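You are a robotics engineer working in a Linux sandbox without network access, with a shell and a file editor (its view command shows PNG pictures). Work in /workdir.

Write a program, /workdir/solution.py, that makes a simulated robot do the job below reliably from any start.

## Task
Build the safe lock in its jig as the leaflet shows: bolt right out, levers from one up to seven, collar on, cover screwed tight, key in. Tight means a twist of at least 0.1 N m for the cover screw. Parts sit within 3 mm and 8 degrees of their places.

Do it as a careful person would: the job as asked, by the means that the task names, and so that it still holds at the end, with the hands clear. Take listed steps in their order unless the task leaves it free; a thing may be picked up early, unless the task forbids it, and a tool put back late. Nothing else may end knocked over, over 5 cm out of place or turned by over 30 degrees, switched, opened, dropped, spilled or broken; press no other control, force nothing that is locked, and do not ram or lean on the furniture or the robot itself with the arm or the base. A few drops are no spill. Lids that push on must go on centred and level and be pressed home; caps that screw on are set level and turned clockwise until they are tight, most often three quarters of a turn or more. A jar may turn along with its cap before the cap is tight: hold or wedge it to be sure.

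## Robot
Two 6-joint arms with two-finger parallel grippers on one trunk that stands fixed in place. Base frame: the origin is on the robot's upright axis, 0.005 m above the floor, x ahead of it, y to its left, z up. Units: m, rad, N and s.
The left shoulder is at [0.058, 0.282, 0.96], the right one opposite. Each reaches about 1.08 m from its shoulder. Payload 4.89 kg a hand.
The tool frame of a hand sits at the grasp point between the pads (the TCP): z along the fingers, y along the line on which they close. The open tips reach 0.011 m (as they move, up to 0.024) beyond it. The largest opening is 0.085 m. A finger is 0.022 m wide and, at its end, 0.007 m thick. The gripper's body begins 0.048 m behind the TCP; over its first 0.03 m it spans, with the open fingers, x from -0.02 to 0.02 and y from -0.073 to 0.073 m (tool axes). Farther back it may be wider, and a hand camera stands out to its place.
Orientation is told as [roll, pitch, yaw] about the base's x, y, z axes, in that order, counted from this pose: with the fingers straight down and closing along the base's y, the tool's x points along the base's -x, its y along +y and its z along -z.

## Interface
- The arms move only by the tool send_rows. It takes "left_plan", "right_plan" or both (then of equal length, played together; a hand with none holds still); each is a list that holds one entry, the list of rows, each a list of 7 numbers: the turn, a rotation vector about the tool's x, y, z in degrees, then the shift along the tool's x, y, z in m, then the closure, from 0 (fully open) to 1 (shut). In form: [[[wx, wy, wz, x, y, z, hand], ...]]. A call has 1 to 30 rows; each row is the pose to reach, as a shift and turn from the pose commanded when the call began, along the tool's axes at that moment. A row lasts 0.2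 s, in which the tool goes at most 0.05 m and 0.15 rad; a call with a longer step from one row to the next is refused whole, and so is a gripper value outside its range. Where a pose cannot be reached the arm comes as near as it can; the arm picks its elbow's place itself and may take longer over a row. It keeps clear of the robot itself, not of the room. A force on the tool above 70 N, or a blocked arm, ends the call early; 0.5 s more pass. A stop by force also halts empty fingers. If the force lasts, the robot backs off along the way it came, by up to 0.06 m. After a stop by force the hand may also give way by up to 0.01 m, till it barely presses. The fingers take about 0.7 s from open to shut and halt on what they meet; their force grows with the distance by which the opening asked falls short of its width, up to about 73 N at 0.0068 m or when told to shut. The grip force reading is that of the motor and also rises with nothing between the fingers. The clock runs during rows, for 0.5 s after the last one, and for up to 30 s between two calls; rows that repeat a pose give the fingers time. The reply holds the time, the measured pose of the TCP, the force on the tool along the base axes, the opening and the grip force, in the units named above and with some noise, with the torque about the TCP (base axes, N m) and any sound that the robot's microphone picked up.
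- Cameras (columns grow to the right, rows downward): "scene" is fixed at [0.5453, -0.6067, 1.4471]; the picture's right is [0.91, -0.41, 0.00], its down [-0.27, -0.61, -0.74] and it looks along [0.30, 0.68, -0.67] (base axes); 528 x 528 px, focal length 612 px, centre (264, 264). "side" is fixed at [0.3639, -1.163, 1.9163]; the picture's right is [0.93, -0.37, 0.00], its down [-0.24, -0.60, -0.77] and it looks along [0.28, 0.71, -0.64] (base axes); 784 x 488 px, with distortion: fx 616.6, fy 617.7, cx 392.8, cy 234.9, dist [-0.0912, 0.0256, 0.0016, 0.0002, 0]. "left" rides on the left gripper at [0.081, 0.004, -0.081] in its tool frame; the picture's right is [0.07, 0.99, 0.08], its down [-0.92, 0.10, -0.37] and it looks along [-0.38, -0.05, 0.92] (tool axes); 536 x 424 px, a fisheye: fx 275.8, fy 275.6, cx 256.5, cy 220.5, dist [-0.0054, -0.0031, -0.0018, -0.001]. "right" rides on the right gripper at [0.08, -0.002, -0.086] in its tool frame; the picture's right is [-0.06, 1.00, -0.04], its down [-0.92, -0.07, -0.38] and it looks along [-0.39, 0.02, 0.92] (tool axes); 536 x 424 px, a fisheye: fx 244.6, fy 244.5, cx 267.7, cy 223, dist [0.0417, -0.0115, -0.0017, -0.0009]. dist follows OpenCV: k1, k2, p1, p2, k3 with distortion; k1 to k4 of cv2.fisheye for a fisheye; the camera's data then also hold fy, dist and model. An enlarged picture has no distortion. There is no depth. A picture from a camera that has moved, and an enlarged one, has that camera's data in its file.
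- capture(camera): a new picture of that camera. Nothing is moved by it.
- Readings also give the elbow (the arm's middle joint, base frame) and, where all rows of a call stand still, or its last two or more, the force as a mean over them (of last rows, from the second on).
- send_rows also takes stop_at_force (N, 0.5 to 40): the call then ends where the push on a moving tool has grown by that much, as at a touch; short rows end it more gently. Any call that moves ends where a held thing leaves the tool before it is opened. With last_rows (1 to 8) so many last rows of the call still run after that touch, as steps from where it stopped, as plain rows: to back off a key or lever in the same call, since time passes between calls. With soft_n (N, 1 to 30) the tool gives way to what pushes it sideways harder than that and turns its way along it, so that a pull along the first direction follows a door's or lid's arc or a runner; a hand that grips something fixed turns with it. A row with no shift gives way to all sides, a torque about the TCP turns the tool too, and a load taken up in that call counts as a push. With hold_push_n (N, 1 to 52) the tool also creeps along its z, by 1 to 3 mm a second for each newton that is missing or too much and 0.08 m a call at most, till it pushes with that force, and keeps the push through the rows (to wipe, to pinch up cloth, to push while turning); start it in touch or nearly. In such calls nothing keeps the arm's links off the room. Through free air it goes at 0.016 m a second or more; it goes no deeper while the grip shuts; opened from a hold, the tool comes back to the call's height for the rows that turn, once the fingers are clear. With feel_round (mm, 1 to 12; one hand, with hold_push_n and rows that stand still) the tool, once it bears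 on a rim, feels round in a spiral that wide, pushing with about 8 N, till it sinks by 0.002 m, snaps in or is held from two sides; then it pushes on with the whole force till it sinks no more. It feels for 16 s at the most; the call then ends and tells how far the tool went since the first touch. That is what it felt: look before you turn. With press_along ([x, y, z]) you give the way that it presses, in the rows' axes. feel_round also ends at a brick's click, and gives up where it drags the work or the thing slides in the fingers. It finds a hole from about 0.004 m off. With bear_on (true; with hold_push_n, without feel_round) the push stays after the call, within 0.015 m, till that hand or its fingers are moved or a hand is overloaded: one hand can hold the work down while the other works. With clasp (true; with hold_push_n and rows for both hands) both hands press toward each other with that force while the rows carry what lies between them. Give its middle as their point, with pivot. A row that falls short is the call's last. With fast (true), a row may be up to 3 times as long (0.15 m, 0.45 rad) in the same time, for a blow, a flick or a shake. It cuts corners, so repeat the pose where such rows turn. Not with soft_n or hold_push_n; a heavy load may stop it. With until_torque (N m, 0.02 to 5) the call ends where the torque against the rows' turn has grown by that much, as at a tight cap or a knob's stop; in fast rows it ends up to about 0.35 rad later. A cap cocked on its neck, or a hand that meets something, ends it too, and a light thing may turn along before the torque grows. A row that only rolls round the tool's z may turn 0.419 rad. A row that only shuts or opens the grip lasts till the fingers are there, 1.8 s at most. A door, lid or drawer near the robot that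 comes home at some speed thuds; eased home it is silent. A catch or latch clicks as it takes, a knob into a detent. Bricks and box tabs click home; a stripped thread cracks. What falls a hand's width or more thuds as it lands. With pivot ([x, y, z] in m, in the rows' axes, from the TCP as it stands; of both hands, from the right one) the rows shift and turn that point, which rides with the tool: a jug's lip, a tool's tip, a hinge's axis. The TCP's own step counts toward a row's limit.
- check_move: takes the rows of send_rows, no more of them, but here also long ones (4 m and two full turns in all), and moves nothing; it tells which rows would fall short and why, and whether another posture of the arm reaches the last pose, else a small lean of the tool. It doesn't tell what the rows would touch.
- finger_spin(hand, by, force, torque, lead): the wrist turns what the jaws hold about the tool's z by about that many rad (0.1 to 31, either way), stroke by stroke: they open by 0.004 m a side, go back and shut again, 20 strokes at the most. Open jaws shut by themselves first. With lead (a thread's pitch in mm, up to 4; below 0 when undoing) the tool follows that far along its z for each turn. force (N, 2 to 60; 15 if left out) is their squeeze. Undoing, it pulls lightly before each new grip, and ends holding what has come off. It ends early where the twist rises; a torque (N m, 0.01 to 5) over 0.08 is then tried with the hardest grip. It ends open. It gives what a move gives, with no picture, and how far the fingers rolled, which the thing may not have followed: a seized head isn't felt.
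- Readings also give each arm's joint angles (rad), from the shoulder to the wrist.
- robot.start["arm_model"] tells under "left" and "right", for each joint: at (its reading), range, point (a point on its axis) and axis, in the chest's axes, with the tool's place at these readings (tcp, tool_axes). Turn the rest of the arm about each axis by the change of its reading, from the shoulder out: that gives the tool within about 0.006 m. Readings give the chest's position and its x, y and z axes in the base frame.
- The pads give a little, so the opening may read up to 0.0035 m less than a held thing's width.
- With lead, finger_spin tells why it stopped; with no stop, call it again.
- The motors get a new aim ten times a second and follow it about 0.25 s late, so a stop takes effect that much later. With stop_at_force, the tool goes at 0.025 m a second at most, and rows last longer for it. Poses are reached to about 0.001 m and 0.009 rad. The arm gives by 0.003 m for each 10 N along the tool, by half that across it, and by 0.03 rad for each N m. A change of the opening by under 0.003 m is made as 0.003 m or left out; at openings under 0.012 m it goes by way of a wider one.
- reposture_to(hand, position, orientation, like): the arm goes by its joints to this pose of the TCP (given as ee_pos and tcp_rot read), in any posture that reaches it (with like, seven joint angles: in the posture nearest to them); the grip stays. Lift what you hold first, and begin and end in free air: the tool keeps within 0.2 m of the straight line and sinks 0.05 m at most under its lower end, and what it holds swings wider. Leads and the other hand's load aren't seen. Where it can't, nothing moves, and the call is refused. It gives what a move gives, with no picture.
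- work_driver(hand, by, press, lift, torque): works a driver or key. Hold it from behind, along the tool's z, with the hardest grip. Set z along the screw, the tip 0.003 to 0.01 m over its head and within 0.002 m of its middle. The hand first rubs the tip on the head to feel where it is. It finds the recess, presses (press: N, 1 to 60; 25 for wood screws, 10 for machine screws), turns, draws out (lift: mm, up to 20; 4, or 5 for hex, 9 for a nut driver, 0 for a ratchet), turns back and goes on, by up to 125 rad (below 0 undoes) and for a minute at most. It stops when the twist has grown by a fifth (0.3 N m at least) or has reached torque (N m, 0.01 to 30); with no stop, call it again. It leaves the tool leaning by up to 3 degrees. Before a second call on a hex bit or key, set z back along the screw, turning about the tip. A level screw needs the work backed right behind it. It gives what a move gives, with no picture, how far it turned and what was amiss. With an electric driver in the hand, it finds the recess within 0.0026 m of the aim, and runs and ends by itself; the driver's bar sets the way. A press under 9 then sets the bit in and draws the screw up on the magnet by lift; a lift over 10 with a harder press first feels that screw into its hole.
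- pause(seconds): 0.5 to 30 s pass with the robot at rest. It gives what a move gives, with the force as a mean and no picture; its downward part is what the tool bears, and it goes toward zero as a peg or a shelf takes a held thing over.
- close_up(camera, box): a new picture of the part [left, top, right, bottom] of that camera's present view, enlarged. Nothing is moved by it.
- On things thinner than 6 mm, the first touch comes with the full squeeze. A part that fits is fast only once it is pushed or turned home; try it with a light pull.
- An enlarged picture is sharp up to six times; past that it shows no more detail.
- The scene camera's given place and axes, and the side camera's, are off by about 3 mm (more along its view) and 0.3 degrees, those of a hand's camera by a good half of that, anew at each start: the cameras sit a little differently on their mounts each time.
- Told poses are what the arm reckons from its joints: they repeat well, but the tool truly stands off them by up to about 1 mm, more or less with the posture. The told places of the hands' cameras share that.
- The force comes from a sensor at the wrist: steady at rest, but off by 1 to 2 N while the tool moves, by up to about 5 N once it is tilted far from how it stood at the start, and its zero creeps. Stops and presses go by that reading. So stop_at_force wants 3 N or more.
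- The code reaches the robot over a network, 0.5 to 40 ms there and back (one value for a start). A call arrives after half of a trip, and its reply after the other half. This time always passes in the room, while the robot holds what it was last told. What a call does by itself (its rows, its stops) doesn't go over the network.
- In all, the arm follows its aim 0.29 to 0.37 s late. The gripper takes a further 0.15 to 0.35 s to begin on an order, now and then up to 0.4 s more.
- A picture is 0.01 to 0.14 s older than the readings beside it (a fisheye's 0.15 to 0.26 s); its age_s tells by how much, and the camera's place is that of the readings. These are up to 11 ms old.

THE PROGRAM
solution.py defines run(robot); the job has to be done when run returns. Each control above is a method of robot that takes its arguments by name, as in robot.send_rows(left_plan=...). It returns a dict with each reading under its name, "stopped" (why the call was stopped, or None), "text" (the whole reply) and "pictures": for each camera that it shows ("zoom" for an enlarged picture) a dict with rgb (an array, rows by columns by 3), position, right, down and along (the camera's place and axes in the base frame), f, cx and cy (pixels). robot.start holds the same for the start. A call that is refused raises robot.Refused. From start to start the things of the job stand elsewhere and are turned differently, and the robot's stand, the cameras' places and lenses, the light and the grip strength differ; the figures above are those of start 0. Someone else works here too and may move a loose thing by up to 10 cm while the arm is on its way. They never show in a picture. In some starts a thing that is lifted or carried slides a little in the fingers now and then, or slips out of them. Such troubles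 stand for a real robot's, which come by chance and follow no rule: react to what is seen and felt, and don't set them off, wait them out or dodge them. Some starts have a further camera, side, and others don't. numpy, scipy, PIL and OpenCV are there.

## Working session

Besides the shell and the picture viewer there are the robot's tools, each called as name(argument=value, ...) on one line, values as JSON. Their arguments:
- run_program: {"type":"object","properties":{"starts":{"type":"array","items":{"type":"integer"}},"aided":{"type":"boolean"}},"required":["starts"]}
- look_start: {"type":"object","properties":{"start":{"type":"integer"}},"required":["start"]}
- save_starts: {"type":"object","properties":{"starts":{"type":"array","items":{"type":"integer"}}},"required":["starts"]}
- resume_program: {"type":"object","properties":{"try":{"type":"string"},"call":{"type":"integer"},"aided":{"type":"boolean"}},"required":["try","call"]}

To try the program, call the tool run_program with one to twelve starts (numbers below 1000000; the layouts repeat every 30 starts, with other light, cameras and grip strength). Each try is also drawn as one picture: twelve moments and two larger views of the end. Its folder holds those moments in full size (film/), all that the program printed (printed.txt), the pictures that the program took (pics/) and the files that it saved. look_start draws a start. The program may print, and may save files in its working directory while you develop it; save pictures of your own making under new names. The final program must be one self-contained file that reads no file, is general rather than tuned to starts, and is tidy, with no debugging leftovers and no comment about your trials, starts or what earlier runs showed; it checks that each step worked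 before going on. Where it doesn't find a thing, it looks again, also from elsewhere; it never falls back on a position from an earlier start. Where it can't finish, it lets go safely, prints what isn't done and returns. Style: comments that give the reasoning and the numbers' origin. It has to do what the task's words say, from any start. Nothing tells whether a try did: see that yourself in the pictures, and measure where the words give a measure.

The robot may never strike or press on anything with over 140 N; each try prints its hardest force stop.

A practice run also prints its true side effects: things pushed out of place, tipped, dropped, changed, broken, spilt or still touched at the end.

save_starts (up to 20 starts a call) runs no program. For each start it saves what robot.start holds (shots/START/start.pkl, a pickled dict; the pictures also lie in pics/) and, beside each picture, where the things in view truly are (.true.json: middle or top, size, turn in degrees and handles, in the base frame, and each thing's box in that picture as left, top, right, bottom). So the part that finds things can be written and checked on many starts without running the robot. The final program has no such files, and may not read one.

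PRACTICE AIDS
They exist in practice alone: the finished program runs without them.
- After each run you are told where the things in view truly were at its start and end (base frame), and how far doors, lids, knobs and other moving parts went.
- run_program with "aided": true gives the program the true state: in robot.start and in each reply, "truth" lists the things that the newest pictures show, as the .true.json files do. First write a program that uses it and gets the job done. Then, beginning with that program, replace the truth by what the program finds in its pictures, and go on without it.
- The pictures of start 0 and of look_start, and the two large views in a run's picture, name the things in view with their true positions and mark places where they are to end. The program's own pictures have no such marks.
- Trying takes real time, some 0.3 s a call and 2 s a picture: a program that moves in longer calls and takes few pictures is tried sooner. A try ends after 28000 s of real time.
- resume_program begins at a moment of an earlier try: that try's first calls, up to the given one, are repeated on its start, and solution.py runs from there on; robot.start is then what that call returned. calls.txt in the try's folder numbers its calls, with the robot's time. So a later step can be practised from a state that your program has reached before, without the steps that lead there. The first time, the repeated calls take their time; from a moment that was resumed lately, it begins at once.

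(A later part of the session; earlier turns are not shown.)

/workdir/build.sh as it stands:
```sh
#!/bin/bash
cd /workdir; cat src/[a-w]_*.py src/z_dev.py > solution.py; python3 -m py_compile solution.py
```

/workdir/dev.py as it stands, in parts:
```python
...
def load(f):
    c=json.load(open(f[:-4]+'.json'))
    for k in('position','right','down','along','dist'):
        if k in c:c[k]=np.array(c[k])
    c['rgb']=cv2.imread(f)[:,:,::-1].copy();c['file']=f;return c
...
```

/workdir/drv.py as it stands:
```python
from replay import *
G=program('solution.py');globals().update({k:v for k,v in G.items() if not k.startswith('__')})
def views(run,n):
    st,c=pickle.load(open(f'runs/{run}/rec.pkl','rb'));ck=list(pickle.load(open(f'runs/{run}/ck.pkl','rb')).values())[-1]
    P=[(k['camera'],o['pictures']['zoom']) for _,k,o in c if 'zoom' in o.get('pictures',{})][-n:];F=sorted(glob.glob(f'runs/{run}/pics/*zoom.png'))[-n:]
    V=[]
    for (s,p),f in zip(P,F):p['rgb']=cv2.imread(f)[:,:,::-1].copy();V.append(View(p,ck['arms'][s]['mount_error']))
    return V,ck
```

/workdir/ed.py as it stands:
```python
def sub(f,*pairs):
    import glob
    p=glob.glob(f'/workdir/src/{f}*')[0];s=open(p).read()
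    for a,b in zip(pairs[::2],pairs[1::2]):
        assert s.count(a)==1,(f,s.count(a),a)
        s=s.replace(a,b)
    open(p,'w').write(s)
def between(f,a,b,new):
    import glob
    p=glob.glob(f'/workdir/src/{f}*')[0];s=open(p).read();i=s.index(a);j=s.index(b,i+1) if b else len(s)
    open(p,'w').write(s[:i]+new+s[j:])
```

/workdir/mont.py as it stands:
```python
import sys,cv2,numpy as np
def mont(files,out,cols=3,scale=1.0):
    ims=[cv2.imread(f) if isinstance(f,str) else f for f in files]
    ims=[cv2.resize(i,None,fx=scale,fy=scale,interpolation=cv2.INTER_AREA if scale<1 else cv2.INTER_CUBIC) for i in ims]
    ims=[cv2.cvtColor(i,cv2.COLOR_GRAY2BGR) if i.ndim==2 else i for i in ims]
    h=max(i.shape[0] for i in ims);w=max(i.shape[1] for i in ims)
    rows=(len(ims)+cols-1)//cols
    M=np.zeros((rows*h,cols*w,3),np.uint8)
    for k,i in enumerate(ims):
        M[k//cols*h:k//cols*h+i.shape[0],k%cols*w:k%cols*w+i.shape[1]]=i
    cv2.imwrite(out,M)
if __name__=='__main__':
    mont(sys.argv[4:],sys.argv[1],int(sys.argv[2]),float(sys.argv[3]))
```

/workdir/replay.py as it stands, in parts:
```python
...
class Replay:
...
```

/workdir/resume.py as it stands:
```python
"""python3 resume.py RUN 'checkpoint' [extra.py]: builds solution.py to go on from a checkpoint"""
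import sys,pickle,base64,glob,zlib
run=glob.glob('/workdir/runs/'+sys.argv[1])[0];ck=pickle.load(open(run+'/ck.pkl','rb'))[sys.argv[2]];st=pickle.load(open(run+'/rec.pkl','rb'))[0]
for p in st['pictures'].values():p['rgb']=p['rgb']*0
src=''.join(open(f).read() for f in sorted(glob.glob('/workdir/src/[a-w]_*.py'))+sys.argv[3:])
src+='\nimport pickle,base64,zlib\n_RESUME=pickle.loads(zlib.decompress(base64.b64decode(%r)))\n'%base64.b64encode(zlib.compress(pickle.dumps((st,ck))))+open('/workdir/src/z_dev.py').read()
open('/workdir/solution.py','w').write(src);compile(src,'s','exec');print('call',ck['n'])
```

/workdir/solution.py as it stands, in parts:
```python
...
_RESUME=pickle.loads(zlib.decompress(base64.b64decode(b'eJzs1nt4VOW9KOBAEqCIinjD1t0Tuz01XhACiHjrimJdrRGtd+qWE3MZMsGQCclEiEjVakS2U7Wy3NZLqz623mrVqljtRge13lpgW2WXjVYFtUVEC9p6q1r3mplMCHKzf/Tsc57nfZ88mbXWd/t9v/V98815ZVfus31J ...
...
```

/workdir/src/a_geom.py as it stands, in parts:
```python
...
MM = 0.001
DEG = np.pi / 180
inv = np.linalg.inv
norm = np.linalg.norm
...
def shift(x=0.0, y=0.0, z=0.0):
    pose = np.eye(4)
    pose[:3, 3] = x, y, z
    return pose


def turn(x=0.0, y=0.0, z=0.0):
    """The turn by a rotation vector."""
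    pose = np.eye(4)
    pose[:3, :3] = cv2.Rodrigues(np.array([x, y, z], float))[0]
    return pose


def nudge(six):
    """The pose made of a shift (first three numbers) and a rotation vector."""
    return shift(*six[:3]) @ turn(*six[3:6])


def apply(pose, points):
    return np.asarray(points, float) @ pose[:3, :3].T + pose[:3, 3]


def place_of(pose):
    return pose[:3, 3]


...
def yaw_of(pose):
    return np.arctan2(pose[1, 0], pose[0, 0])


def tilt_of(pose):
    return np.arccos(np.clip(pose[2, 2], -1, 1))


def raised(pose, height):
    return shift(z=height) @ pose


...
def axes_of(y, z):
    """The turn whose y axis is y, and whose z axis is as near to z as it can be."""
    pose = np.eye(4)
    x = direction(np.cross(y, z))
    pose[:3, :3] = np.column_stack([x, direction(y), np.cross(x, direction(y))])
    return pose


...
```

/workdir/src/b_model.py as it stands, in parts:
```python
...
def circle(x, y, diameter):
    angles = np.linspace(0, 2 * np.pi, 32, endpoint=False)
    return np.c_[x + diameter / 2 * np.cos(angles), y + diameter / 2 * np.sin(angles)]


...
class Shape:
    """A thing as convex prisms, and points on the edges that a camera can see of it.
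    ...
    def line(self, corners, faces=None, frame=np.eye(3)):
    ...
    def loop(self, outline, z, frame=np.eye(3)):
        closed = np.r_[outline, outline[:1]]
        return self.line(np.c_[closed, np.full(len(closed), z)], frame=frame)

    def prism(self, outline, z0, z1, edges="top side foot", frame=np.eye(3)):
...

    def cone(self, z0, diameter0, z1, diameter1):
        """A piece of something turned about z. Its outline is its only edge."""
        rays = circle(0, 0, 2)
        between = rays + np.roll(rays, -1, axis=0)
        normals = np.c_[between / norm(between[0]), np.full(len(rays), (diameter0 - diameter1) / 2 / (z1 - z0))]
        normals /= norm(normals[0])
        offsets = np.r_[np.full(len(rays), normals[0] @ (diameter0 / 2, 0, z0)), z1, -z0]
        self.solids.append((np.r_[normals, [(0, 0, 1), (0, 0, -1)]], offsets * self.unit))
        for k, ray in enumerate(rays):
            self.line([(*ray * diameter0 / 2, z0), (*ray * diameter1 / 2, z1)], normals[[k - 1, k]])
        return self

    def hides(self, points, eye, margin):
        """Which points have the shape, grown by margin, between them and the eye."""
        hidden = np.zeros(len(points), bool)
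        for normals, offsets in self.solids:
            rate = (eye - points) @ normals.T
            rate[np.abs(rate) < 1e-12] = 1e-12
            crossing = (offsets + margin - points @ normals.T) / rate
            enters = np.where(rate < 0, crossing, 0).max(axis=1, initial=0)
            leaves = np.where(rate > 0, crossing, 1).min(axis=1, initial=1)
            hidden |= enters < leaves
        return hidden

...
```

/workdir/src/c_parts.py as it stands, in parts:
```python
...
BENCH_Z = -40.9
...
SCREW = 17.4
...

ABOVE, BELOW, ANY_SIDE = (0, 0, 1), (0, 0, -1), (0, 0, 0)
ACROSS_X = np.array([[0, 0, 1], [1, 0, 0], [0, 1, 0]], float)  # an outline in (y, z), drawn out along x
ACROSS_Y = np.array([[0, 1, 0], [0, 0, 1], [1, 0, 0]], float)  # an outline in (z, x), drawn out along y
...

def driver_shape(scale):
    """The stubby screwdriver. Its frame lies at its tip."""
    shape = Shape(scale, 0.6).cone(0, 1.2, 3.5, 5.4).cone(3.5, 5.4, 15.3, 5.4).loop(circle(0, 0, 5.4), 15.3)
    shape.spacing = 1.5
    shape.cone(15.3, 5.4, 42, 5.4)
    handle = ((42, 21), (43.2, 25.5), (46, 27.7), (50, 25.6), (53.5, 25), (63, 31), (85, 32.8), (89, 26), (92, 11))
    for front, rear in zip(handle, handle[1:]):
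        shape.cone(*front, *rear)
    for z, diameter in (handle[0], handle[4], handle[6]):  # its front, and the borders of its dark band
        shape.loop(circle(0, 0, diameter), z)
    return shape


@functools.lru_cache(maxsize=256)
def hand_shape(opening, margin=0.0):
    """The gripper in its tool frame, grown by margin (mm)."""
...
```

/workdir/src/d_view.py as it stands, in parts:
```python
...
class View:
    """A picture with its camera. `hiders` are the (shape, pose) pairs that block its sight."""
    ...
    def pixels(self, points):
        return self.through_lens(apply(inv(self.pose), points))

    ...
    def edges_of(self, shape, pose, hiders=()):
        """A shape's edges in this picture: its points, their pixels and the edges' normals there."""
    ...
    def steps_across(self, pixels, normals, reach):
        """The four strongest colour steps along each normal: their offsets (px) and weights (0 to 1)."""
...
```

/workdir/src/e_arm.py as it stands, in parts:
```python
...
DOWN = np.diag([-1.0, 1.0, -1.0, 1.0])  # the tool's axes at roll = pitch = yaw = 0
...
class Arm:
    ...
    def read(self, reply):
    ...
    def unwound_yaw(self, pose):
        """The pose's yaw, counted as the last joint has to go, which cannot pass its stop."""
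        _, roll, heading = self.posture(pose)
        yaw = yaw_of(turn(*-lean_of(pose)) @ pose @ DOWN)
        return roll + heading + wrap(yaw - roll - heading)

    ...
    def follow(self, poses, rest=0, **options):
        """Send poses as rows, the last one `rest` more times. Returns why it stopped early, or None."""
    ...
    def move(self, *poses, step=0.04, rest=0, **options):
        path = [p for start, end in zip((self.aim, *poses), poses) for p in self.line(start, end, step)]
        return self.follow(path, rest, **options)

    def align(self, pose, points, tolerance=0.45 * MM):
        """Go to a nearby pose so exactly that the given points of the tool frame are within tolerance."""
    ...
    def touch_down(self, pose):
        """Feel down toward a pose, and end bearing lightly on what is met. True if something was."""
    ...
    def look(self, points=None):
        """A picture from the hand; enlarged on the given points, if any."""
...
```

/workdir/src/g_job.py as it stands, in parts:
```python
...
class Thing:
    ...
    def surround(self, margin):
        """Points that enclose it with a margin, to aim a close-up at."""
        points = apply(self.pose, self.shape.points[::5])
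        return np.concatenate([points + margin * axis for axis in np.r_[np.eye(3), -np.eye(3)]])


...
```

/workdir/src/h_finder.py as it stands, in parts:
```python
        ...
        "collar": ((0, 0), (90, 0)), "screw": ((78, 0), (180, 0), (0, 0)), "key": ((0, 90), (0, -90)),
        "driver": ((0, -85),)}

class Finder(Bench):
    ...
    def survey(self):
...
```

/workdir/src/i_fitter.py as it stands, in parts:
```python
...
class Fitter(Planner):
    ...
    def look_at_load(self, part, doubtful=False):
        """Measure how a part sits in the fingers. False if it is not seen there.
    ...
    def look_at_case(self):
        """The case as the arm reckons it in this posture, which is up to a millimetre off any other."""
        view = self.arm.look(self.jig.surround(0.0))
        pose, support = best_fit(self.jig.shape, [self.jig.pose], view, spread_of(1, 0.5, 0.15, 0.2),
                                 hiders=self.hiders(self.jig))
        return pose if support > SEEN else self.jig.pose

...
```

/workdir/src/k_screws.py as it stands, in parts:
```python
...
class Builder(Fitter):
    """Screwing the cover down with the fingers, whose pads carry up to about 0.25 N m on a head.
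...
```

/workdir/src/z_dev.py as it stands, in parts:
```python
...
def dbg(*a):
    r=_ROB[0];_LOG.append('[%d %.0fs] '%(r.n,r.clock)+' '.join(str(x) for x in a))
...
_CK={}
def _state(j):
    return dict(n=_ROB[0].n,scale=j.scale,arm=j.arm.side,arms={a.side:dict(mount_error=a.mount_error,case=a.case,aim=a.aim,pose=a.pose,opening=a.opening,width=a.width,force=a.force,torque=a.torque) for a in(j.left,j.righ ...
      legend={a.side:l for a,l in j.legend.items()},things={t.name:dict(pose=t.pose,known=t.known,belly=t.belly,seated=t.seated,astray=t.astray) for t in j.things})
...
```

View /workdir/v/o.png

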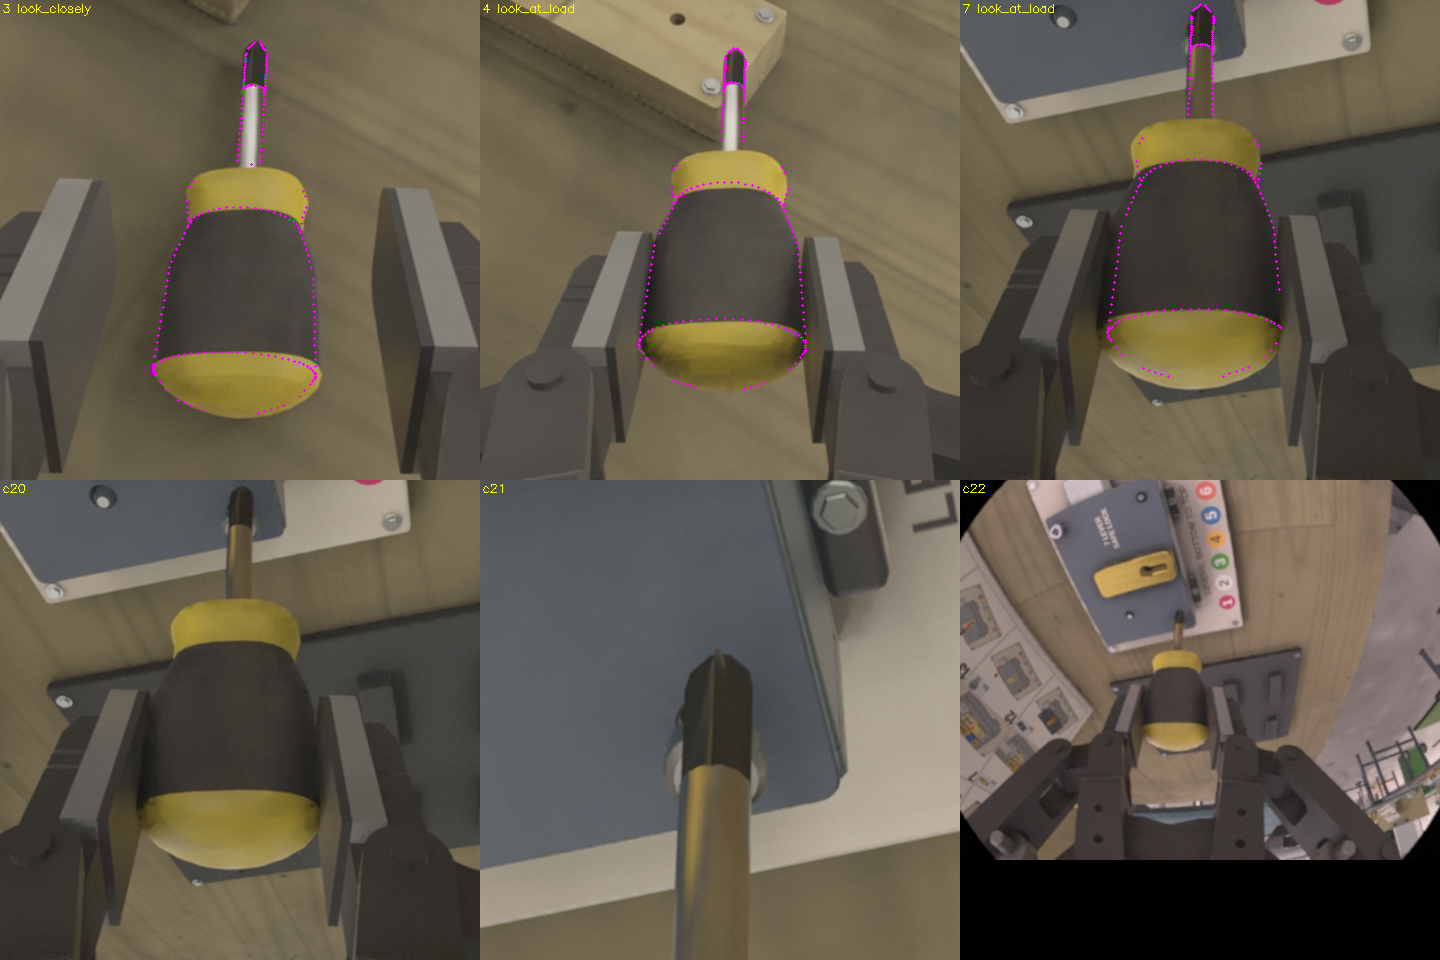

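```bash
cd /workdir && python3 - <<'E'
from ed import *
between('b_','    def cone(','    def hides(','''    def cone(self, z0, outline0, z1, outline1):
        """A smooth piece that joins two round outlines of like shape."""
        starts, ends = (np.c_[outline, np.full(len(outline), z)] for outline, z in ((outline0, z0), (outline1, z1)))
        normals = np.cross(np.roll(starts, -1, axis=0) - starts, ends - starts)
        normals /= norm(normals, axis=1)[:, None]
        offsets = np.r_[np.sum(normals * starts, axis=1), z1, -z0]
        self.solids.append((np.r_[normals, [(0, 0, 1), (0, 0, -1)]], offsets * self.unit))
        for k, corners in enumerate(zip(starts, ends)):
            self.line(corners, normals[[k - 1, k]])
        return self

''')
between('c_','def driver_shape','@functools.lru','''def driver_shape(scale):
    """The stubby screwdriver. Its frame lies at its tip; its handle is oval, and lies with x upward."""
    tip, shank, black, root, *handle = [(z, circle(0, 0, 1) * size) for z, *size in DRIVER]
    shape = Shape(scale, 0.6).cone(*tip, *shank).cone(*shank, *black).loop(*black[::-1])
    shape.spacing = 1.5
    for front, rear in ((black, root), *zip(handle, handle[1:])):
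        shape.cone(*front, *rear)
    for z, outline in (handle[1], handle[2], handle[4]):  # its guard, and the borders of its dark band
        shape.loop(outline, z)
    return shape


''')
sub('c_','''
ABOVE, BELOW''','''# The screwdriver's cross-sections: distance from the tip, height and width.
DRIVER = ((0, 1.2, 1.2), (3.5, 5.4, 5.4), (15.3, 5.4, 5.4), (42, 5.4, 5.4), (42, 23, 23), (46, 27.7, 27.7),
          (53.5, 25, 25), (63, 29.5, 32), (85, 31, 34), (92, 17, 18))

ABOVE, BELOW''')
E
./build.sh; cat > d2.py <<'E'
from drv import *
np.set_printoptions(precision=2,suppress=True,linewidth=150)
R=Replay('runs/022_start1');ck=pickle.load(open('runs/022_start1/ck.pkl','rb'))['hover'];F=pickle.load(open('runs/022_start1/fits.pkl','rb'))
scale=ck['scale'];top=ck['things']['jig']['pose'][2,3]+BENCH_Z*scale*MM
V={};T={};k=0
for i,(n,kw,o) in enumerate(R.calls):
    if 'right_ee_pos' in o:
        t=shift(*o['right_ee_pos']);t[:3,:3]=Rotation.from_euler('xyz',o['right_tcp_rot']).as_matrix();t=t@DOWN;w=o['right_gripper_width']
    for p in o.get('pictures',{}).values():
        p['rgb']=cv2.imread(R.files[k])[:,:,::-1].copy();k+=1;V[i+1]=View(p,ck['arms']['right']['mount_error'],[(hand_shape(w,.3),t)]);T[i+1]=t
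print(list(V))
P=F[3][3];z=P[:3,2];P=shift(*place_of(P))@axes_of(np.cross(z,(0,0,1)),z)
P2=F[4][3];z=P2[:3,2];P2=inv(T[17])@shift(*place_of(P2))@axes_of(np.cross(z,(0,0,1)),z)
names='zs ds zb dg0 zg hg wg z1 h1 w1 z2 w2 z3 h3 w3 z4 w4'.split()
x0=np.array([3.5,5.4,15.3,23,46,27.7,27.7,53.5,25,25,63,32,85,31,34,91,20]+[0]*12,float)
sg=np.array([1,.3,1,.01,1,1,1,1,1,1,2,1,1,1,1,1,4]+[2,2,2,2,2,3]*2)
def prof(x):
    zs,ds,zb,dg0,zg,hg,wg,z1,h1,w1,z2,w2,z3,h3,w3,z4,w4=x[:17]
    return ((0,1.2,1.2),(zs,ds,ds),(zb,ds,ds),(42,ds,ds),(42,dg0*hg/wg,dg0),(zg,hg,wg),(z1,h1,w1),(z2,w2*h3/w3,w2),(z3,h3,w3),(z4,w4*h3/w3,w4))
def mk(x):
    G['DRIVER']=prof(x);u=np.array([MM]*3+[DEG]*3);c=shift(z=.06)
    a=P@c@nudge(x[17:23]*u)@inv(c);b=P2@c@nudge(x[23:]*u)@inv(c)
    return driver_shape(scale),{6:a,9:a,12:a,17:T[17]@b,20:T[20]@b,21:T[21]@b}
x=x0.copy()
for r in(2,2,1,1,.6,.5,.4,.4):
    sh,Ps=mk(x);alt=[mk(x+d) for d in np.eye(len(x))*1e-5];J=[];O=[];W=[];S=[];I=[]
    for n,p in Ps.items():
        v=V[n];pts,px,nn=v.edges_of(sh,p);idx=[np.argmin(norm(sh.points-q,axis=1)) for q in pts]
        k=v.lens['f']/norm(apply(p,pts.mean(0))-place_of(v.pose))*MM;w=max(.7,.4*r*k)
        o,ww=v.steps_across(px,nn,np.ceil(2.5*w))
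        J.append(np.array([((v.pixels(apply(p2[n],s2.points[idx]))-px)*nn).sum(1)/1e-5 for s2,p2 in alt]).T);O.append(o);W.append(ww);S.append(np.full(len(o),w));I.append(np.full(len(o),n))
    J,O,W,S,I=map(np.concatenate,(J,O,W,S,I));d=np.zeros(len(x));i=np.arange(len(J))
    for _ in range(8):
        b=W*np.exp(-.5*((O-(J@d)[:,None])/S[:,None])**2);c=b.argmax(1);t=b[i,c]/S**2/4
        d=np.linalg.solve(J.T@(J*t[:,None])+np.diag(1/sg**2),J.T@(t*O[i,c])-(x-x0)/sg**2)
    x+=d
print({n:round(b[i,c][I==n].mean(),2) for n in Ps});print(np.round(prof(x),1).tolist(),x[17:])
sh,Ps=mk(x);print('heights',(apply(Ps[6],[(0,0,0),(0,0,.085*scale)])[:,2]-top)*1e3,(apply(Ps[6],sh.points)[:,2].min()-top)*1e3,tilt_of(Ps[6])/DEG);h=inv(T[17])@Ps[17];print(place_of(h)*1e3,h[:3,2],apply(h,(0,0,.085))*1e3)
pickle.dump(h,open('v/h.pkl','wb'))
ims=[]
for n,p in Ps.items():
    im=cv2.resize((255*(V[n].lens['rgb'][:,:,::-1]/255)**.7).astype(np.uint8),None,fx=.85,fy=.85)
    for q in V[n].edges_of(sh,p)[1]:cv2.circle(im,tuple(int(round(a)) for a in (q+.5)*.85-.5),0,(255,0,255),-1)
    ims.append(im)
mont(ims,'v/o.png',3)
E
python3 d2.py
```

```text
[3, 6, 9, 12, 17, 20, 21, 22]
{6: 0.48, 9: 0.64, 12: 0.5, 17: 0.46, 20: 0.56, 21: 0.83}
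[[0.0, 1.2, 1.2], [3.4, 5.9, 5.9], [15.8, 5.9, 5.9], [42.0, 5.9, 5.9], [42.0, 22.8, 23.0], [44.7, 27.4, 27.6], [53.3, 24.4, 25.7], [62.5, 30.2, 33.1], [84.4, 31.7, 34.7], [91.2, 19.5, 21.3]] [ 0.65 -0.59  0.16  0.9  -0.17 -1.19 -2.42  0.23 -0.93  0.27 -1.67  0.28]
heights [ 6.62 17.35] -1.1329078882112986 82.65190471825888
[35.51 -0.5  77.19] [-0.51  0.01 -0.86] [-7.62  0.07  3.95]
```

View /workdir/v/o.png

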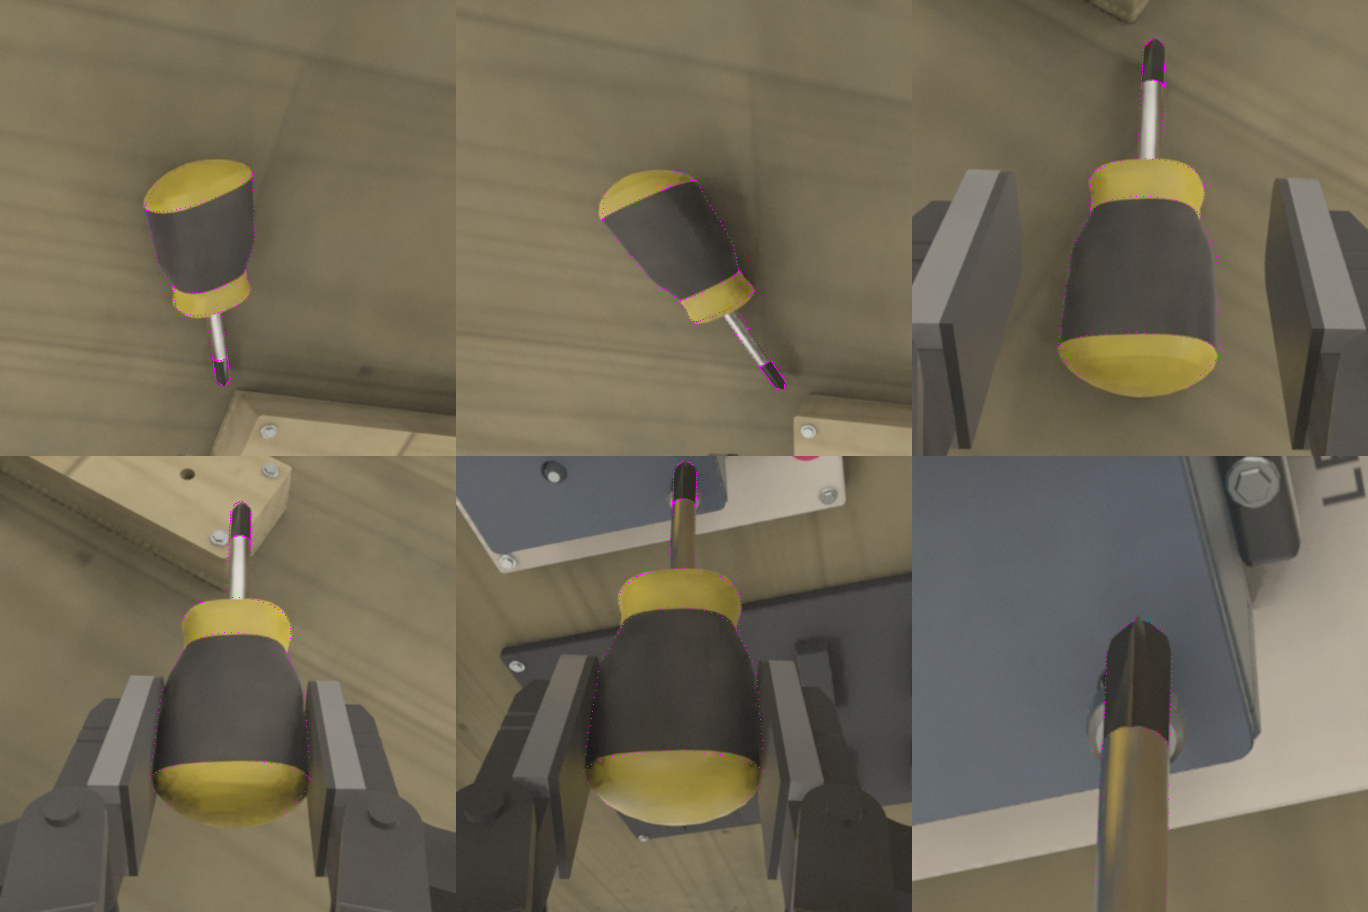

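```bash
cd /workdir && tail -3 runs/022_start1/calls.txt | cut -c1-150; python3 - <<'E'
from ed import *
between('c_','DRIVER = ','ABOVE, BELOW','''DRIVER = ((0, 1.2, 1.2), (3.4, 5.9, 5.9), (15.8, 5.9, 5.9), (42, 23, 23), (44.7, 27.4, 27.6),
          (53.3, 24.4, 25.7), (62.5, 30.2, 33.1), (84.4, 31.7, 34.7), (91.2, 19.5, 21.3))

''')
between('c_','def driver_shape','@functools.lru','''def driver_shape(scale):
    """The stubby screwdriver. Its frame lies at its tip; its handle is oval, and lies with x up or down."""
    tip, flutes, black, *handle = [(z, circle(0, 0, 1) * size) for z, *size in DRIVER]
    shape = Shape(scale, 0.6).cone(*tip, *flutes).cone(*flutes, *black).loop(black[1], black[0])
    shape.prism(black[1], black[0], handle[0][0], "")  # the bright shank mirrors the room: its outline misleads
    shape.spacing = 1.5
    for front, rear in zip(handle, handle[1:]):
        shape.cone(*front, *rear)
    for z, outline in (handle[1], handle[2], handle[4]):  # its guard, and the borders of its dark band
        shape.loop(outline, z)
    return shape


''')
sub('h_','(0, -85)','(0, -83)')
E
cat > src/x_drv2.py <<'E'
def _tr(j,name='cover screw'):
    j.arm.look()
    return [(np.round(np.array(t['centre'])*1e3),t['yaw'],t['tilt']) for t in _ROB[0].truth if name in t['name']]
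def run(robot):
    j=Builder(robot);j.survey();d=j.driver;a=j.arm;a.load=d;a.hold=a.width
    h=shift(.0355,-.0005,.0772)@axes_of(np.array([0,-1.,0]),np.array([-.51,0,-.86]));d.in_hand=h
    s=j.screws[0];head=apply(s.pose,(0,0,SCREW*j.unit))
    def tl(p,yaw):
        h=inv(d.in_hand);h=turn(z=-yaw_of(h@DOWN))@h
        return shift(*p)@turn(z=yaw)@h
    def st(n):
        tip=place_of(a.pose@d.in_hand);tq=a.torque+np.cross(place_of(a.pose)-tip,a.force)
        dbg(n,'yaw %.0f'%(a.unwound_yaw(a.pose)/DEG),(tip-head)/MM,'F',a.force,'T',a.torque,'Ttip',tq)
    a.move(raised(a.aim,.004),raised(tl(head,1.6),.006),step=.01,rest=2)
    j.look_at_load(d);j.look_at_load(d,True)
    head2=apply(j.look_at_case()@s.seat,(0,0,SCREW*j.unit+s.proud));dbg((head2-head)/MM);head[:2]=head2[:2]
    a.move(raised(tl(head,1.6),.005),step=.01,rest=2);st('free')
    a.align(raised(tl(head,1.6),.005),place_of(d.in_hand)[None]);st('free')
    a.touch_down(raised(tl(head,1.6),-.008));st('touch');a.look(s.surround(.01));dbg(_tr(j))
    a.move(raised(a.aim,-.0015),rest=2);st('press')
    def sw(ang,dz=0,**k):
        p=place_of(a.aim@d.in_hand)
        return a.follow([shift(*p)@shift(z=dz*t)@turn(z=-ang*t)@shift(*-p)@a.aim for t in np.linspace(0,1,int(abs(ang)/.135)+2)[1:]],**k)
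    for k in range(10):
        sw(.26,rest=2);st('turn')
        if k%3==0:a.look(s.surround(.01));dbg(_tr(j))
    a.move(raised(a.aim,.008),rest=2);st('up')
    _CK['hover']=_state(j);_CK['hover']['things']['driver'].update(in_hand=d.in_hand,width=d.width)
E
python3 resume.py 022_start1 hover src/x_drv2.py
```

```text
265 448.9 s close_up
266 449.7 s close_up
267 449.7 s capture
call 22
```

resume_program(try="022_start1", call=267, aided=true)

```text
start 1: the program ran to its end; ended at 476 s after 30 calls; force stops 0; side effects: lever driver is still touched; picture: runs/023_start1/film.png
truly, at the start (base frame, m): red marked lever middle [0.861, 0.138, 0.754], turned -95.0 degrees; white marked lever middle [0.804, 0.142, 0.754], turned -97.0 degrees; green marked lever middle [0.874, 0.225, 0.754], turned -96.0 degrees; yellow marked lever middle [0.761, 0.238, 0.754], turned -99.0 degrees; blue marked lever middle [0.924, 0.201, 0.753], turned -99.0 degrees; orange marked lever middle [0.813, 0.231, 0.754], turned -97.0 degrees; black marked lever middle [0.758, 0.141, 0.754], turned -85.0 degrees; lever collar middle [0.921, 0.137, 0.755], turned -95.0 degrees; lock bolt middle [0.641, -0.224, 0.746], turned -103.0 degrees; lock cover middle [0.752, -0.252, 0.742], turned 79.0 degrees; safe key middle [0.916, -0.231, 0.784], turned -95.0 degrees; cover screw middle [0.907, -0.274, 0.762], turned -95.0 degrees; cover screw middle [0.904, -0.317, 0.762], turned -95.0 degrees
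truly, at the end (base frame, m): lock bolt middle [0.857, -0.07, 0.762], turned -95.0 degrees; lock cover middle [0.851, -0.053, 0.782], turned -95.0 degrees; safe key middle [0.916, -0.231, 0.784], turned -95.0 degrees; cover screw middle [0.826, -0.003, 0.779], turned -49.0 degrees; cover screw middle [0.876, -0.103, 0.779], turned 160.0 degrees; stubby screwdriver middle [0.824, 0.0, 0.837], turned 129.0 degrees; leaflet middle [1.092, -0.091, 0.866], turned -93.0 degrees
```

```bash
cd /workdir && cat runs/023_start1/log.txt | cut -c1-260 | sed 's/array//g'
```

```text
[2 452s]   fit#0 look_at_load sup 0.70 (825.8 -4.6 793.2 y-88.1 t0.4) moved 0.5mm 0.2deg
[2 452s] in hand driver [0.4  0.21 0.18] [ 0.03 -0.04 -0.24] w 33.5
[3 452s]   fit#1 look_at_load sup 0.69 (825.8 -4.4 793.1 y-88.0 t0.5) moved 0.2mm 0.1deg
[3 452s] in hand driver [-0.06 -0.05  0.16] [ 0.04  0.02 -0.03] w 33.5
[4 452s]   fit#2 look_at_case sup 0.93 (850.6 -54.1 775.0 y-95.1 t0.1) moved 1.1mm 0.1deg
[4 452s] [ 0.5   0.29 -0.62]
[5 454s] free yaw 92 [ 0.53 -0.56  4.6 ] F [ 0.02 -0.88 -0.25] T [ 0.07  0.   -0.03] Ttip [ 0.15  0.   -0.03]
[6 455s] free yaw 92 [-0.12 -0.27  4.7 ] F [ 0.  -1.  -0.1] T [ 0.05  0.01 -0.02] Ttip [ 0.14  0.01 -0.02]
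[8 458s]     touch z 870.90 F 2.9
[8 458s] touch yaw 92 [ 0.06  0.34 -1.94] F [1.08 0.83 2.76] T [ 0.2  -0.04 -0.01] Ttip [ 0.11  0.05 -0.  ]
[10 458s] [(([826.,  -3., 779.]), 70.0, 0), (([ 876., -103.,  779.]), 160.0, 0)]
[11 460s] press yaw 92 [ 0.01  0.26 -1.96] F [0.16 0.24 5.19] T [0.16 0.05 0.01] Ttip [0.09 0.06 0.01]
[12 461s] turn yaw 77 [ 0.12  0.19 -2.09] F [-1.19 -0.09  4.27] T [0.19 0.16 0.04] Ttip [0.16 0.07 0.03]
[14 461s] [(([826.,  -3., 779.]), 70.0, 0), (([ 876., -103.,  779.]), 160.0, 0)]
[15 463s] turn yaw 62 [ 0.27  0.22 -3.34] F [-0.47 -0.33  3.11] T [ 0.16 -0.05  0.  ] Ttip [ 0.16 -0.08 -0.  ]
[16 464s] turn yaw 47 [-0.03  0.16 -3.32] F [-0.32 -0.05  2.85] T [ 0.22 -0.11  0.02] Ttip [ 0.21 -0.12  0.02]
[17 466s] turn yaw 32 [ 0.21  0.29 -3.12] F [ 0.04 -0.01  2.33] T [ 0.29 -0.11  0.08] Ttip [ 0.28 -0.09  0.08]
[19 466s] [(([826.,  -3., 779.]), 41.0, 0), (([ 876., -103.,  779.]), 160.0, 0)]
[20 467s] turn yaw 17 [ 0.33  0.22 -3.29] F [-0.18 -0.6   3.48] T [ 0.27 -0.19  0.1 ] Ttip [ 0.31 -0.17  0.1 ]
[21 469s] turn yaw 2 [ 0.25  0.27 -3.01] F [-0.87  0.51  2.72] T [ 0.39 -0.17  0.13] Ttip [ 0.35 -0.22  0.13]
[22 470s] turn yaw -12 [ 0.59  0.26 -3.19] F [-0.34 -0.17  2.79] T [ 0.27 -0.19  0.12] Ttip [ 0.29 -0.19  0.12]
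[24 470s] [(([826.,  -3., 779.]), -3.0, 0), (([ 876., -103.,  779.]), 160.0, 0)]
[25 472s] turn yaw -27 [ 0.5   0.44 -3.28] F [-0.21  0.    3.22] T [ 0.29 -0.25  0.14] Ttip [ 0.3  -0.24  0.14]
[26 473s] turn yaw -43 [ 0.72  0.38 -3.47] F [0.02 0.57 3.14] T [ 0.29 -0.17  0.1 ] Ttip [ 0.26 -0.15  0.1 ]
[27 475s] turn yaw -57 [ 0.62  0.21 -3.29] F [0.1  0.22 3.39] T [ 0.22 -0.21  0.08] Ttip [ 0.23 -0.18  0.08]
[29 475s] [(([826.,  -3., 779.]), -49.0, 0), (([ 876., -103.,  779.]), 160.0, 0)]
[30 476s] up yaw -57 [0.37 0.19 3.4 ] F [-0.79 -0.86 -0.71] T [ 0.14 -0.09  0.04] Ttip [ 0.21 -0.16  0.05]
[30 476s] END scale 0.986910423890486
```

```bash
cd /workdir && python3 - <<'E'
s=open('src/x_drv2.py').read()
i=s.index("    a.move(raised(a.aim,.004)");k=s.index("    def sw(");m=s.index("    for k in range(10)")
s=s[:i]+"    d.in_hand=_RESUME[1]['things']['driver']['in_hand'];head[:2]+=(.0008,.0005)\n"+s[k:m]+'''
    for k in range(5):
        sw(-.52,rest=2);st('air')
    first=2.*np.pi/3;depth=-.0033
    for k in range(20):
        a.move(raised(tl(head,first),depth+.005),step=.01) if k==0 else None
        a.move(raised(tl(head,first),depth-.002),step=.0025,rest=1);st('in')
        r=sw(np.pi,-.0005,until_torque=.25);st('end')
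        depth=(a.pose@d.in_hand)[2,3]-head[2]
        if r:break
        a.move(raised(a.aim,.007));sw(-np.pi)
    dbg(_tr(j))
    for k in range(8):
        sw(.07,-.0002,rest=2);st('wring');dbg(_tr(j)[0])
    a.move(raised(a.aim,.01),rest=2);st('up');j.look_at_load(d,True);dbg(_tr(j))
    _CK['hover']=_state(j);_CK['hover']['things']['driver'].update(in_hand=d.in_hand,width=d.width)
'''
open('src/x_drv3.py','w').write(s)
E
python3 resume.py 023_start1 hover src/x_drv3.py
```

```text
call 30
```

resume_program(try="023_start1", call=297, aided=true)

```text
start 1: the program ran to its end; ended at 769 s after 106 calls; force stops 0; side effects: lever driver is still touched; picture: runs/024_start1/film.png
truly, at the start (base frame, m): red marked lever middle [0.861, 0.138, 0.754], turned -95.0 degrees; white marked lever middle [0.804, 0.142, 0.754], turned -97.0 degrees; green marked lever middle [0.874, 0.225, 0.754], turned -96.0 degrees; yellow marked lever middle [0.761, 0.238, 0.754], turned -99.0 degrees; blue marked lever middle [0.924, 0.201, 0.753], turned -99.0 degrees; orange marked lever middle [0.813, 0.231, 0.754], turned -97.0 degrees; black marked lever middle [0.758, 0.141, 0.754], turned -85.0 degrees; lever collar middle [0.921, 0.137, 0.755], turned -95.0 degrees; lock bolt middle [0.641, -0.224, 0.746], turned -103.0 degrees; lock cover middle [0.752, -0.252, 0.742], turned 79.0 degrees; safe key middle [0.916, -0.231, 0.784], turned -95.0 degrees; cover screw middle [0.907, -0.274, 0.762], turned -95.0 degrees; cover screw middle [0.904, -0.317, 0.762], turned -95.0 degrees
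truly, at the end (base frame, m): lock bolt middle [0.857, -0.07, 0.762], turned -95.0 degrees; lock cover middle [0.851, -0.053, 0.782], turned -95.0 degrees; safe key middle [0.916, -0.231, 0.784], turned -95.0 degrees; cover screw middle [0.826, -0.003, 0.777], turned 147.0 degrees; cover screw middle [0.876, -0.103, 0.779], turned 160.0 degrees; stubby screwdriver middle [0.826, -0.005, 0.835], turned 125.0 degrees; leaflet middle [1.092, -0.091, 0.866], turned -93.0 degrees
```

```bash
cd /workdir && cat runs/024_start1/log.txt | cut -c1-260 | sed 's/array//g; s/ T \[[^]]*\]//; s/  */ /g'
```

```text
[1 478s] air yaw -27 [ 0.28 -0.17 3.68] F [-1.12 -0.76 -0.38] Ttip [ 0.21 -0.18 0.08]
[2 480s] air yaw 2 [-0.21 0.13 3.18] F [-1.28 -0.87 -0.68] Ttip [ 0.21 -0.21 0.07]
[3 482s] air yaw 32 [ 0.25 -0.35 2.96] F [-1.09 -0.73 -0.83] Ttip [ 0.23 -0.21 0.04]
[4 483s] air yaw 62 [-0.15 0.09 2.86] F [-0.28 -0.58 -0.53] Ttip [0.08 0. 0.01]
[5 485s] air yaw 92 [-0.21 -0.49 3.26] F [ 0.15 -0.47 -0.5 ] Ttip [0. 0.08 0. ]
[7 488s] in yaw 120 [-0.21 -0.09 -3.44] F [ 0.3 -0.6 5.1] Ttip [-0.03 0.11 0.01]
[8 494s] end yaw -60 [ 0.44 -0.5 -3.72] F [-1.3 -0.8 4.2] Ttip [ 0.29 -0.19 0.09]
[11 502s] in yaw 120 [ 0.03 0.48 -3.92] F [0.7 0.2 5.5] Ttip [-0.06 0.16 0.03]
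[12 507s] end yaw -60 [ 0.3 -0.26 -4.27] F [-0.8 -1.4 4.4] Ttip [ 0.29 -0.18 0.09]
[15 515s] in yaw 120 [ 0.15 0.28 -3.04] F [ 0. -0.9 6.4] Ttip [-0. 0.14 0.03]
[16 520s] end yaw -60 [ 1.03 -0.37 -3.69] F [-0.6 -1.4 4.8] Ttip [ 0.27 -0.2 0.08]
[19 528s] in yaw 120 [-0.45 -0.22 -6.04] F [ 0.8 -0.2 0.8] Ttip [-0.01 0.09 0.01]
[20 534s] end yaw -60 [ 0.14 -0.49 -6.39] F [ 0.1 -0.9 -0.2] Ttip [ 0.22 -0.11 0.05]
[23 542s] in yaw 120 [ 0.3 -0.21 -8.33] F [ 0.9 -0.4 0.5] Ttip [-0.04 0.16 0.03]
[24 547s] end yaw -60 [-0.1 -0.27 -8.74] F [-0.4 -1.4 0.6] Ttip [ 0.25 -0.13 0.07]
[27 556s] in yaw 120 [ -0.65 1.05 -10.41] F [0.1 2.7 0.7] Ttip [-0. 0.15 0.01]
[28 561s] end yaw -60 [ 0.33 -0.98 -11.41] F [-0.5 -2. -0.2] Ttip [ 0.24 -0.2 0.09]
[31 569s] in yaw 120 [ -0.61 0.49 -12.69] F [-0.1 1.4 4.5] Ttip [-0.09 0.11 0.02]
[32 575s] end yaw -60 [ -0.07 -1.19 -12.68] F [ 0.2 -1. 3.9] Ttip [ 0.26 -0.19 0.07]
[35 583s] in yaw 120 [ -0.09 0.26 -13.39] F [ 0.3 -0.1 4.8] Ttip [-0.04 0.07 -0.01]
[36 588s] end yaw -60 [ 0.93 -0.46 -13.37] F [-0.6 -1. 4.6] Ttip [ 0.3 -0.25 0.11]
[39 596s] in yaw 120 [ -0.41 0.39 -13.48] F [0. 0. 4.9] Ttip [-0.01 0.1 -0.01]
[40 602s] end yaw -60 [ 0.41 -1.02 -13.42] F [-0.3 -0.5 6.8] Ttip [ 0.25 -0.24 0.1 ]
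[43 610s] in yaw 120 [ 0.04 -0.4 -13.53] F [ 0.2 -0.2 4.7] Ttip [-0.04 0.14 0.02]
[44 616s] end yaw -60 [ 0.36 -0.45 -13.44] F [-1.9 -0.5 6.9] Ttip [ 0.21 -0.25 0.08]
[47 623s] in yaw 120 [ 0.37 -0.38 -13.24] F [-0.1 -0.5 5.4] Ttip [-0.01 0.07 -0. ]
[48 629s] end yaw -60 [ 0.67 -0.68 -13.34] F [-1.3 -0.2 6.6] Ttip [ 0.27 -0.26 0.1 ]
[51 637s] in yaw 120 [ -0.17 -0.29 -13.5 ] F [ 0.1 -0.6 5.2] Ttip [-0. 0.11 0.01]
[52 643s] end yaw -60 [ 0.78 -0.8 -13.39] F [-0.6 -1.5 6.3] Ttip [ 0.32 -0.23 0.1 ]
[55 650s] in yaw 120 [ -0.34 -0.83 -13.38] F [ 0.3 -0.7 6.1] Ttip [-0.04 0.16 0.04]
[56 656s] end yaw -60 [ 0.44 -0.98 -13.21] F [-2.2 -0.8 5.7] Ttip [ 0.32 -0.31 0.12]
[59 664s] in yaw 120 [ 0.03 -0.97 -13.12] F [ 0. -0.4 4.8] Ttip [-0.04 0.11 0.02]
[60 671s] end yaw -60 [ 0.94 -0.96 -13.18] F [-0.1 -0.7 6. ] Ttip [ 0.2 -0.24 0.1 ]
[63 678s] in yaw 120 [ -0.26 -0.88 -13.04] F [ 0.4 -0.6 4.8] Ttip [-0.04 0.14 0.02]
[64 685s] end yaw -60 [ 0.95 -1.19 -12.99] F [-0.3 0.2 6.1] Ttip [ 0.16 -0.24 0.09]
[67 693s] in yaw 120 [ 0.37 -0.84 -13.03] F [ 0.3 -0.6 4.4] Ttip [-0.03 0.09 -0. ]
[68 698s] end yaw -60 [ 0.74 -0.97 -13.02] F [-1.7 0. 5.9] Ttip [ 0.17 -0.3 0.09]
[71 706s] in yaw 120 [ -0.03 -1.36 -13.14] F [ 0.2 -0.4 5. ] Ttip [-0.08 0.1 0.02]
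[72 712s] end yaw -60 [ 0.59 -1.21 -13.01] F [-1.5 -0.4 7.3] Ttip [ 0.27 -0.14 0.07]
[75 719s] in yaw 120 [ -0.96 -1.11 -13.01] F [ 0.1 -1.4 5. ] Ttip [ 0.12 0.09 -0.03]
[76 725s] end yaw -60 [ 1. -1.14 -13.11] F [-1.8 -0.2 5.8] Ttip [ 0.22 -0.27 0.11]
[79 732s] in yaw 120 [ 0.1 -1.28 -13.14] F [-0.6 -1.1 5.1] Ttip [ 0.1 0.01 -0.05]
[80 738s] end yaw -60 [ 0.59 -1.48 -12.76] F [-1.2 -0.8 6.6] Ttip [ 0.26 -0.25 0.1 ]
[83 746s] in yaw 120 [ 0.27 -1.08 -12.96] F [-0.6 -0.4 5.2] Ttip [-0. -0.02 -0.03]
[84 751s] end yaw -60 [ 0.77 -1.61 -12.94] F [-0.5 -1.4 5.8] Ttip [ 0.23 -0.23 0.09]
[87 758s] [(([826., -3., 777.]), 147.0, 0), (([ 876., -103., 779.]), 160.0, 0)]
[88 759s] wring yaw 116 [ 0.16 -1.57 -9.06] F [ 0.57 -0.21 0.16] Ttip [-0.08 0.07 -0.01]
[89 759s] (([826., -3., 777.]), 147.0, 0)
[90 760s] wring yaw 112 [ 0.02 -1.57 -8.96] F [ 0.43 -0.38 0.26] Ttip [-0.05 0.06 -0.01]
[91 760s] (([826., -3., 777.]), 147.0, 0)
[92 761s] wring yaw 108 [ 0.01 -1.69 -9.26] F [-0.12 -0.3 -0.03] Ttip [-0.02 -0. -0.04]
[93 761s] (([826., -3., 777.]), 147.0, 0)
[94 763s] wring yaw 104 [ 0.13 -1.51 -9.66] F [ 0.21 -0.34 0.3 ] Ttip [-0.01 0.08 0.01]
[95 763s] (([826., -3., 777.]), 147.0, 0)
[96 764s] wring yaw 100 [ 0.31 -1.37 -9.75] F [ 0.21 -0.53 0.08] Ttip [0.06 0.09 0.01]
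[97 764s] (([826., -3., 777.]), 147.0, 0)
[98 765s] wring yaw 96 [-0.57 -1.21 -9.62] F [ 0.07 -0.41 0.09] Ttip [ 0.03 0.03 -0.02]
[99 765s] (([826., -3., 777.]), 147.0, 0)
[100 766s] wring yaw 92 [ 0.03 -1.04 -10.02] F [-0.29 -0.43 -0.06] Ttip [-0.02 -0.03 -0.03]
[101 766s] (([826., -3., 777.]), 147.0, 0)
[102 768s] wring yaw 88 [ 0.19 -1.5 -10.52] F [ 0.23 -0.48 0.19] Ttip [0.01 0.07 0.01]
[103 768s] (([826., -3., 777.]), 147.0, 0)
[104 769s] up yaw 88 [ 0.39 -1.1 0.18] F [-0.25 -0.56 -0.15] Ttip [ 0.06 -0.02 -0.04]
[105 769s] fit#0 look_at_load sup 0.44 (825.5 -2.4 787.8 y-91.3 t1.3) moved 3.0mm 1.1deg
[105 769s] fit#1 look_at_load sup 0.73 (826.1 5.8 790.0 y-92.1 t9.4) moved 11.1mm 9.2deg
[105 769s] in hand driver [-10.33 1. 3.9 ] [-0.56 -9.21 0.43] w 32.4
[106 769s] [(([826., -3., 777.]), 147.0, 0), (([ 876., -103., 779.]), 160.0, 0)]
[106 769s] END scale 0.986910423890486
```

```bash
cd /workdir && python3 - <<'E'
import pickle,numpy as np
st,c=pickle.load(open('runs/024_start1/rec.pkl','rb'))
print([(i+1,round(o['right_gripper_width']*1e3,1),round(o['right_grip_force'])) for i,(n,k,o) in enumerate(c[:40]) if 'right_gripper_width' in o])
E
ls runs/024_start1/film; grep -h "in hand" runs/018_start1/log.txt runs/009_start1/log.txt | awk '{print}' | cut -c1-90 | python3 -c "
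import sys,re
for l in sys.stdin:
    v=[float(x) for x in re.findall(r'-?\d+\.\d*',l.split('[',2)[2])][:6]
    if max(map(abs,v))>2:print(l.strip())"; python3 fits.py 024_start1 v/o.png 3 420 1 c87 c106
```

```text
[(1, 33.5, 36), (2, 33.5, 36), (3, 33.5, 36), (4, 33.5, 36), (5, 33.5, 36), (6, 33.5, 36), (7, 33.5, 35), (8, 33.5, 36), (9, 33.5, 35), (10, 32.8, 33), (11, 32.8, 34), (12, 32.8, 33), (13, 32.8, 33), (14, 32.4, 32), (15, 32.4, 32), (16, 32.4, 32), (17, 32.4, 32), (18, 32.4, 32), (19, 32.4, 32), (20, 32.4, 32), (21, 32.4, 31), (22, 32.4, 32), (23, 32.4, 32), (24, 32.4, 32), (25, 32.4, 32), (26, 32.4, 32), (27, 32.4, 32), (28, 32.4, 32), (29, 32.4, 32), (30, 32.4, 32), (31, 32.4, 32), (32, 32.4, 32), (33, 32.4, 32), (34, 32.4, 32), (35, 32.4, 33), (36, 32.0, 32), (37, 32.0, 31), (38, 32.0, 32), (39, 32.0, 32), (40, 32.0, 32)]
00_450s.png
01_475s.png
02_500s.png
03_527s.png
04_556s.png
05_588s.png
06_588s.png
07_622s.png
08_656s.png
09_691s.png
10_731s.png
11_769s.png
[145 246s] in hand lever 6 [-0.25  0.02  3.12] [ 0.4   5.02 -0.09] w 29.6
[163 269s] in hand lever 7 [ 0.36 -0.04  2.77] [ 0.17  5.29 -0.06] w 26.8
[643 1070s] in hand key [ 1.05 -0.02 -0.04] [-0.57 -0.5   2.38] w 3.6
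```

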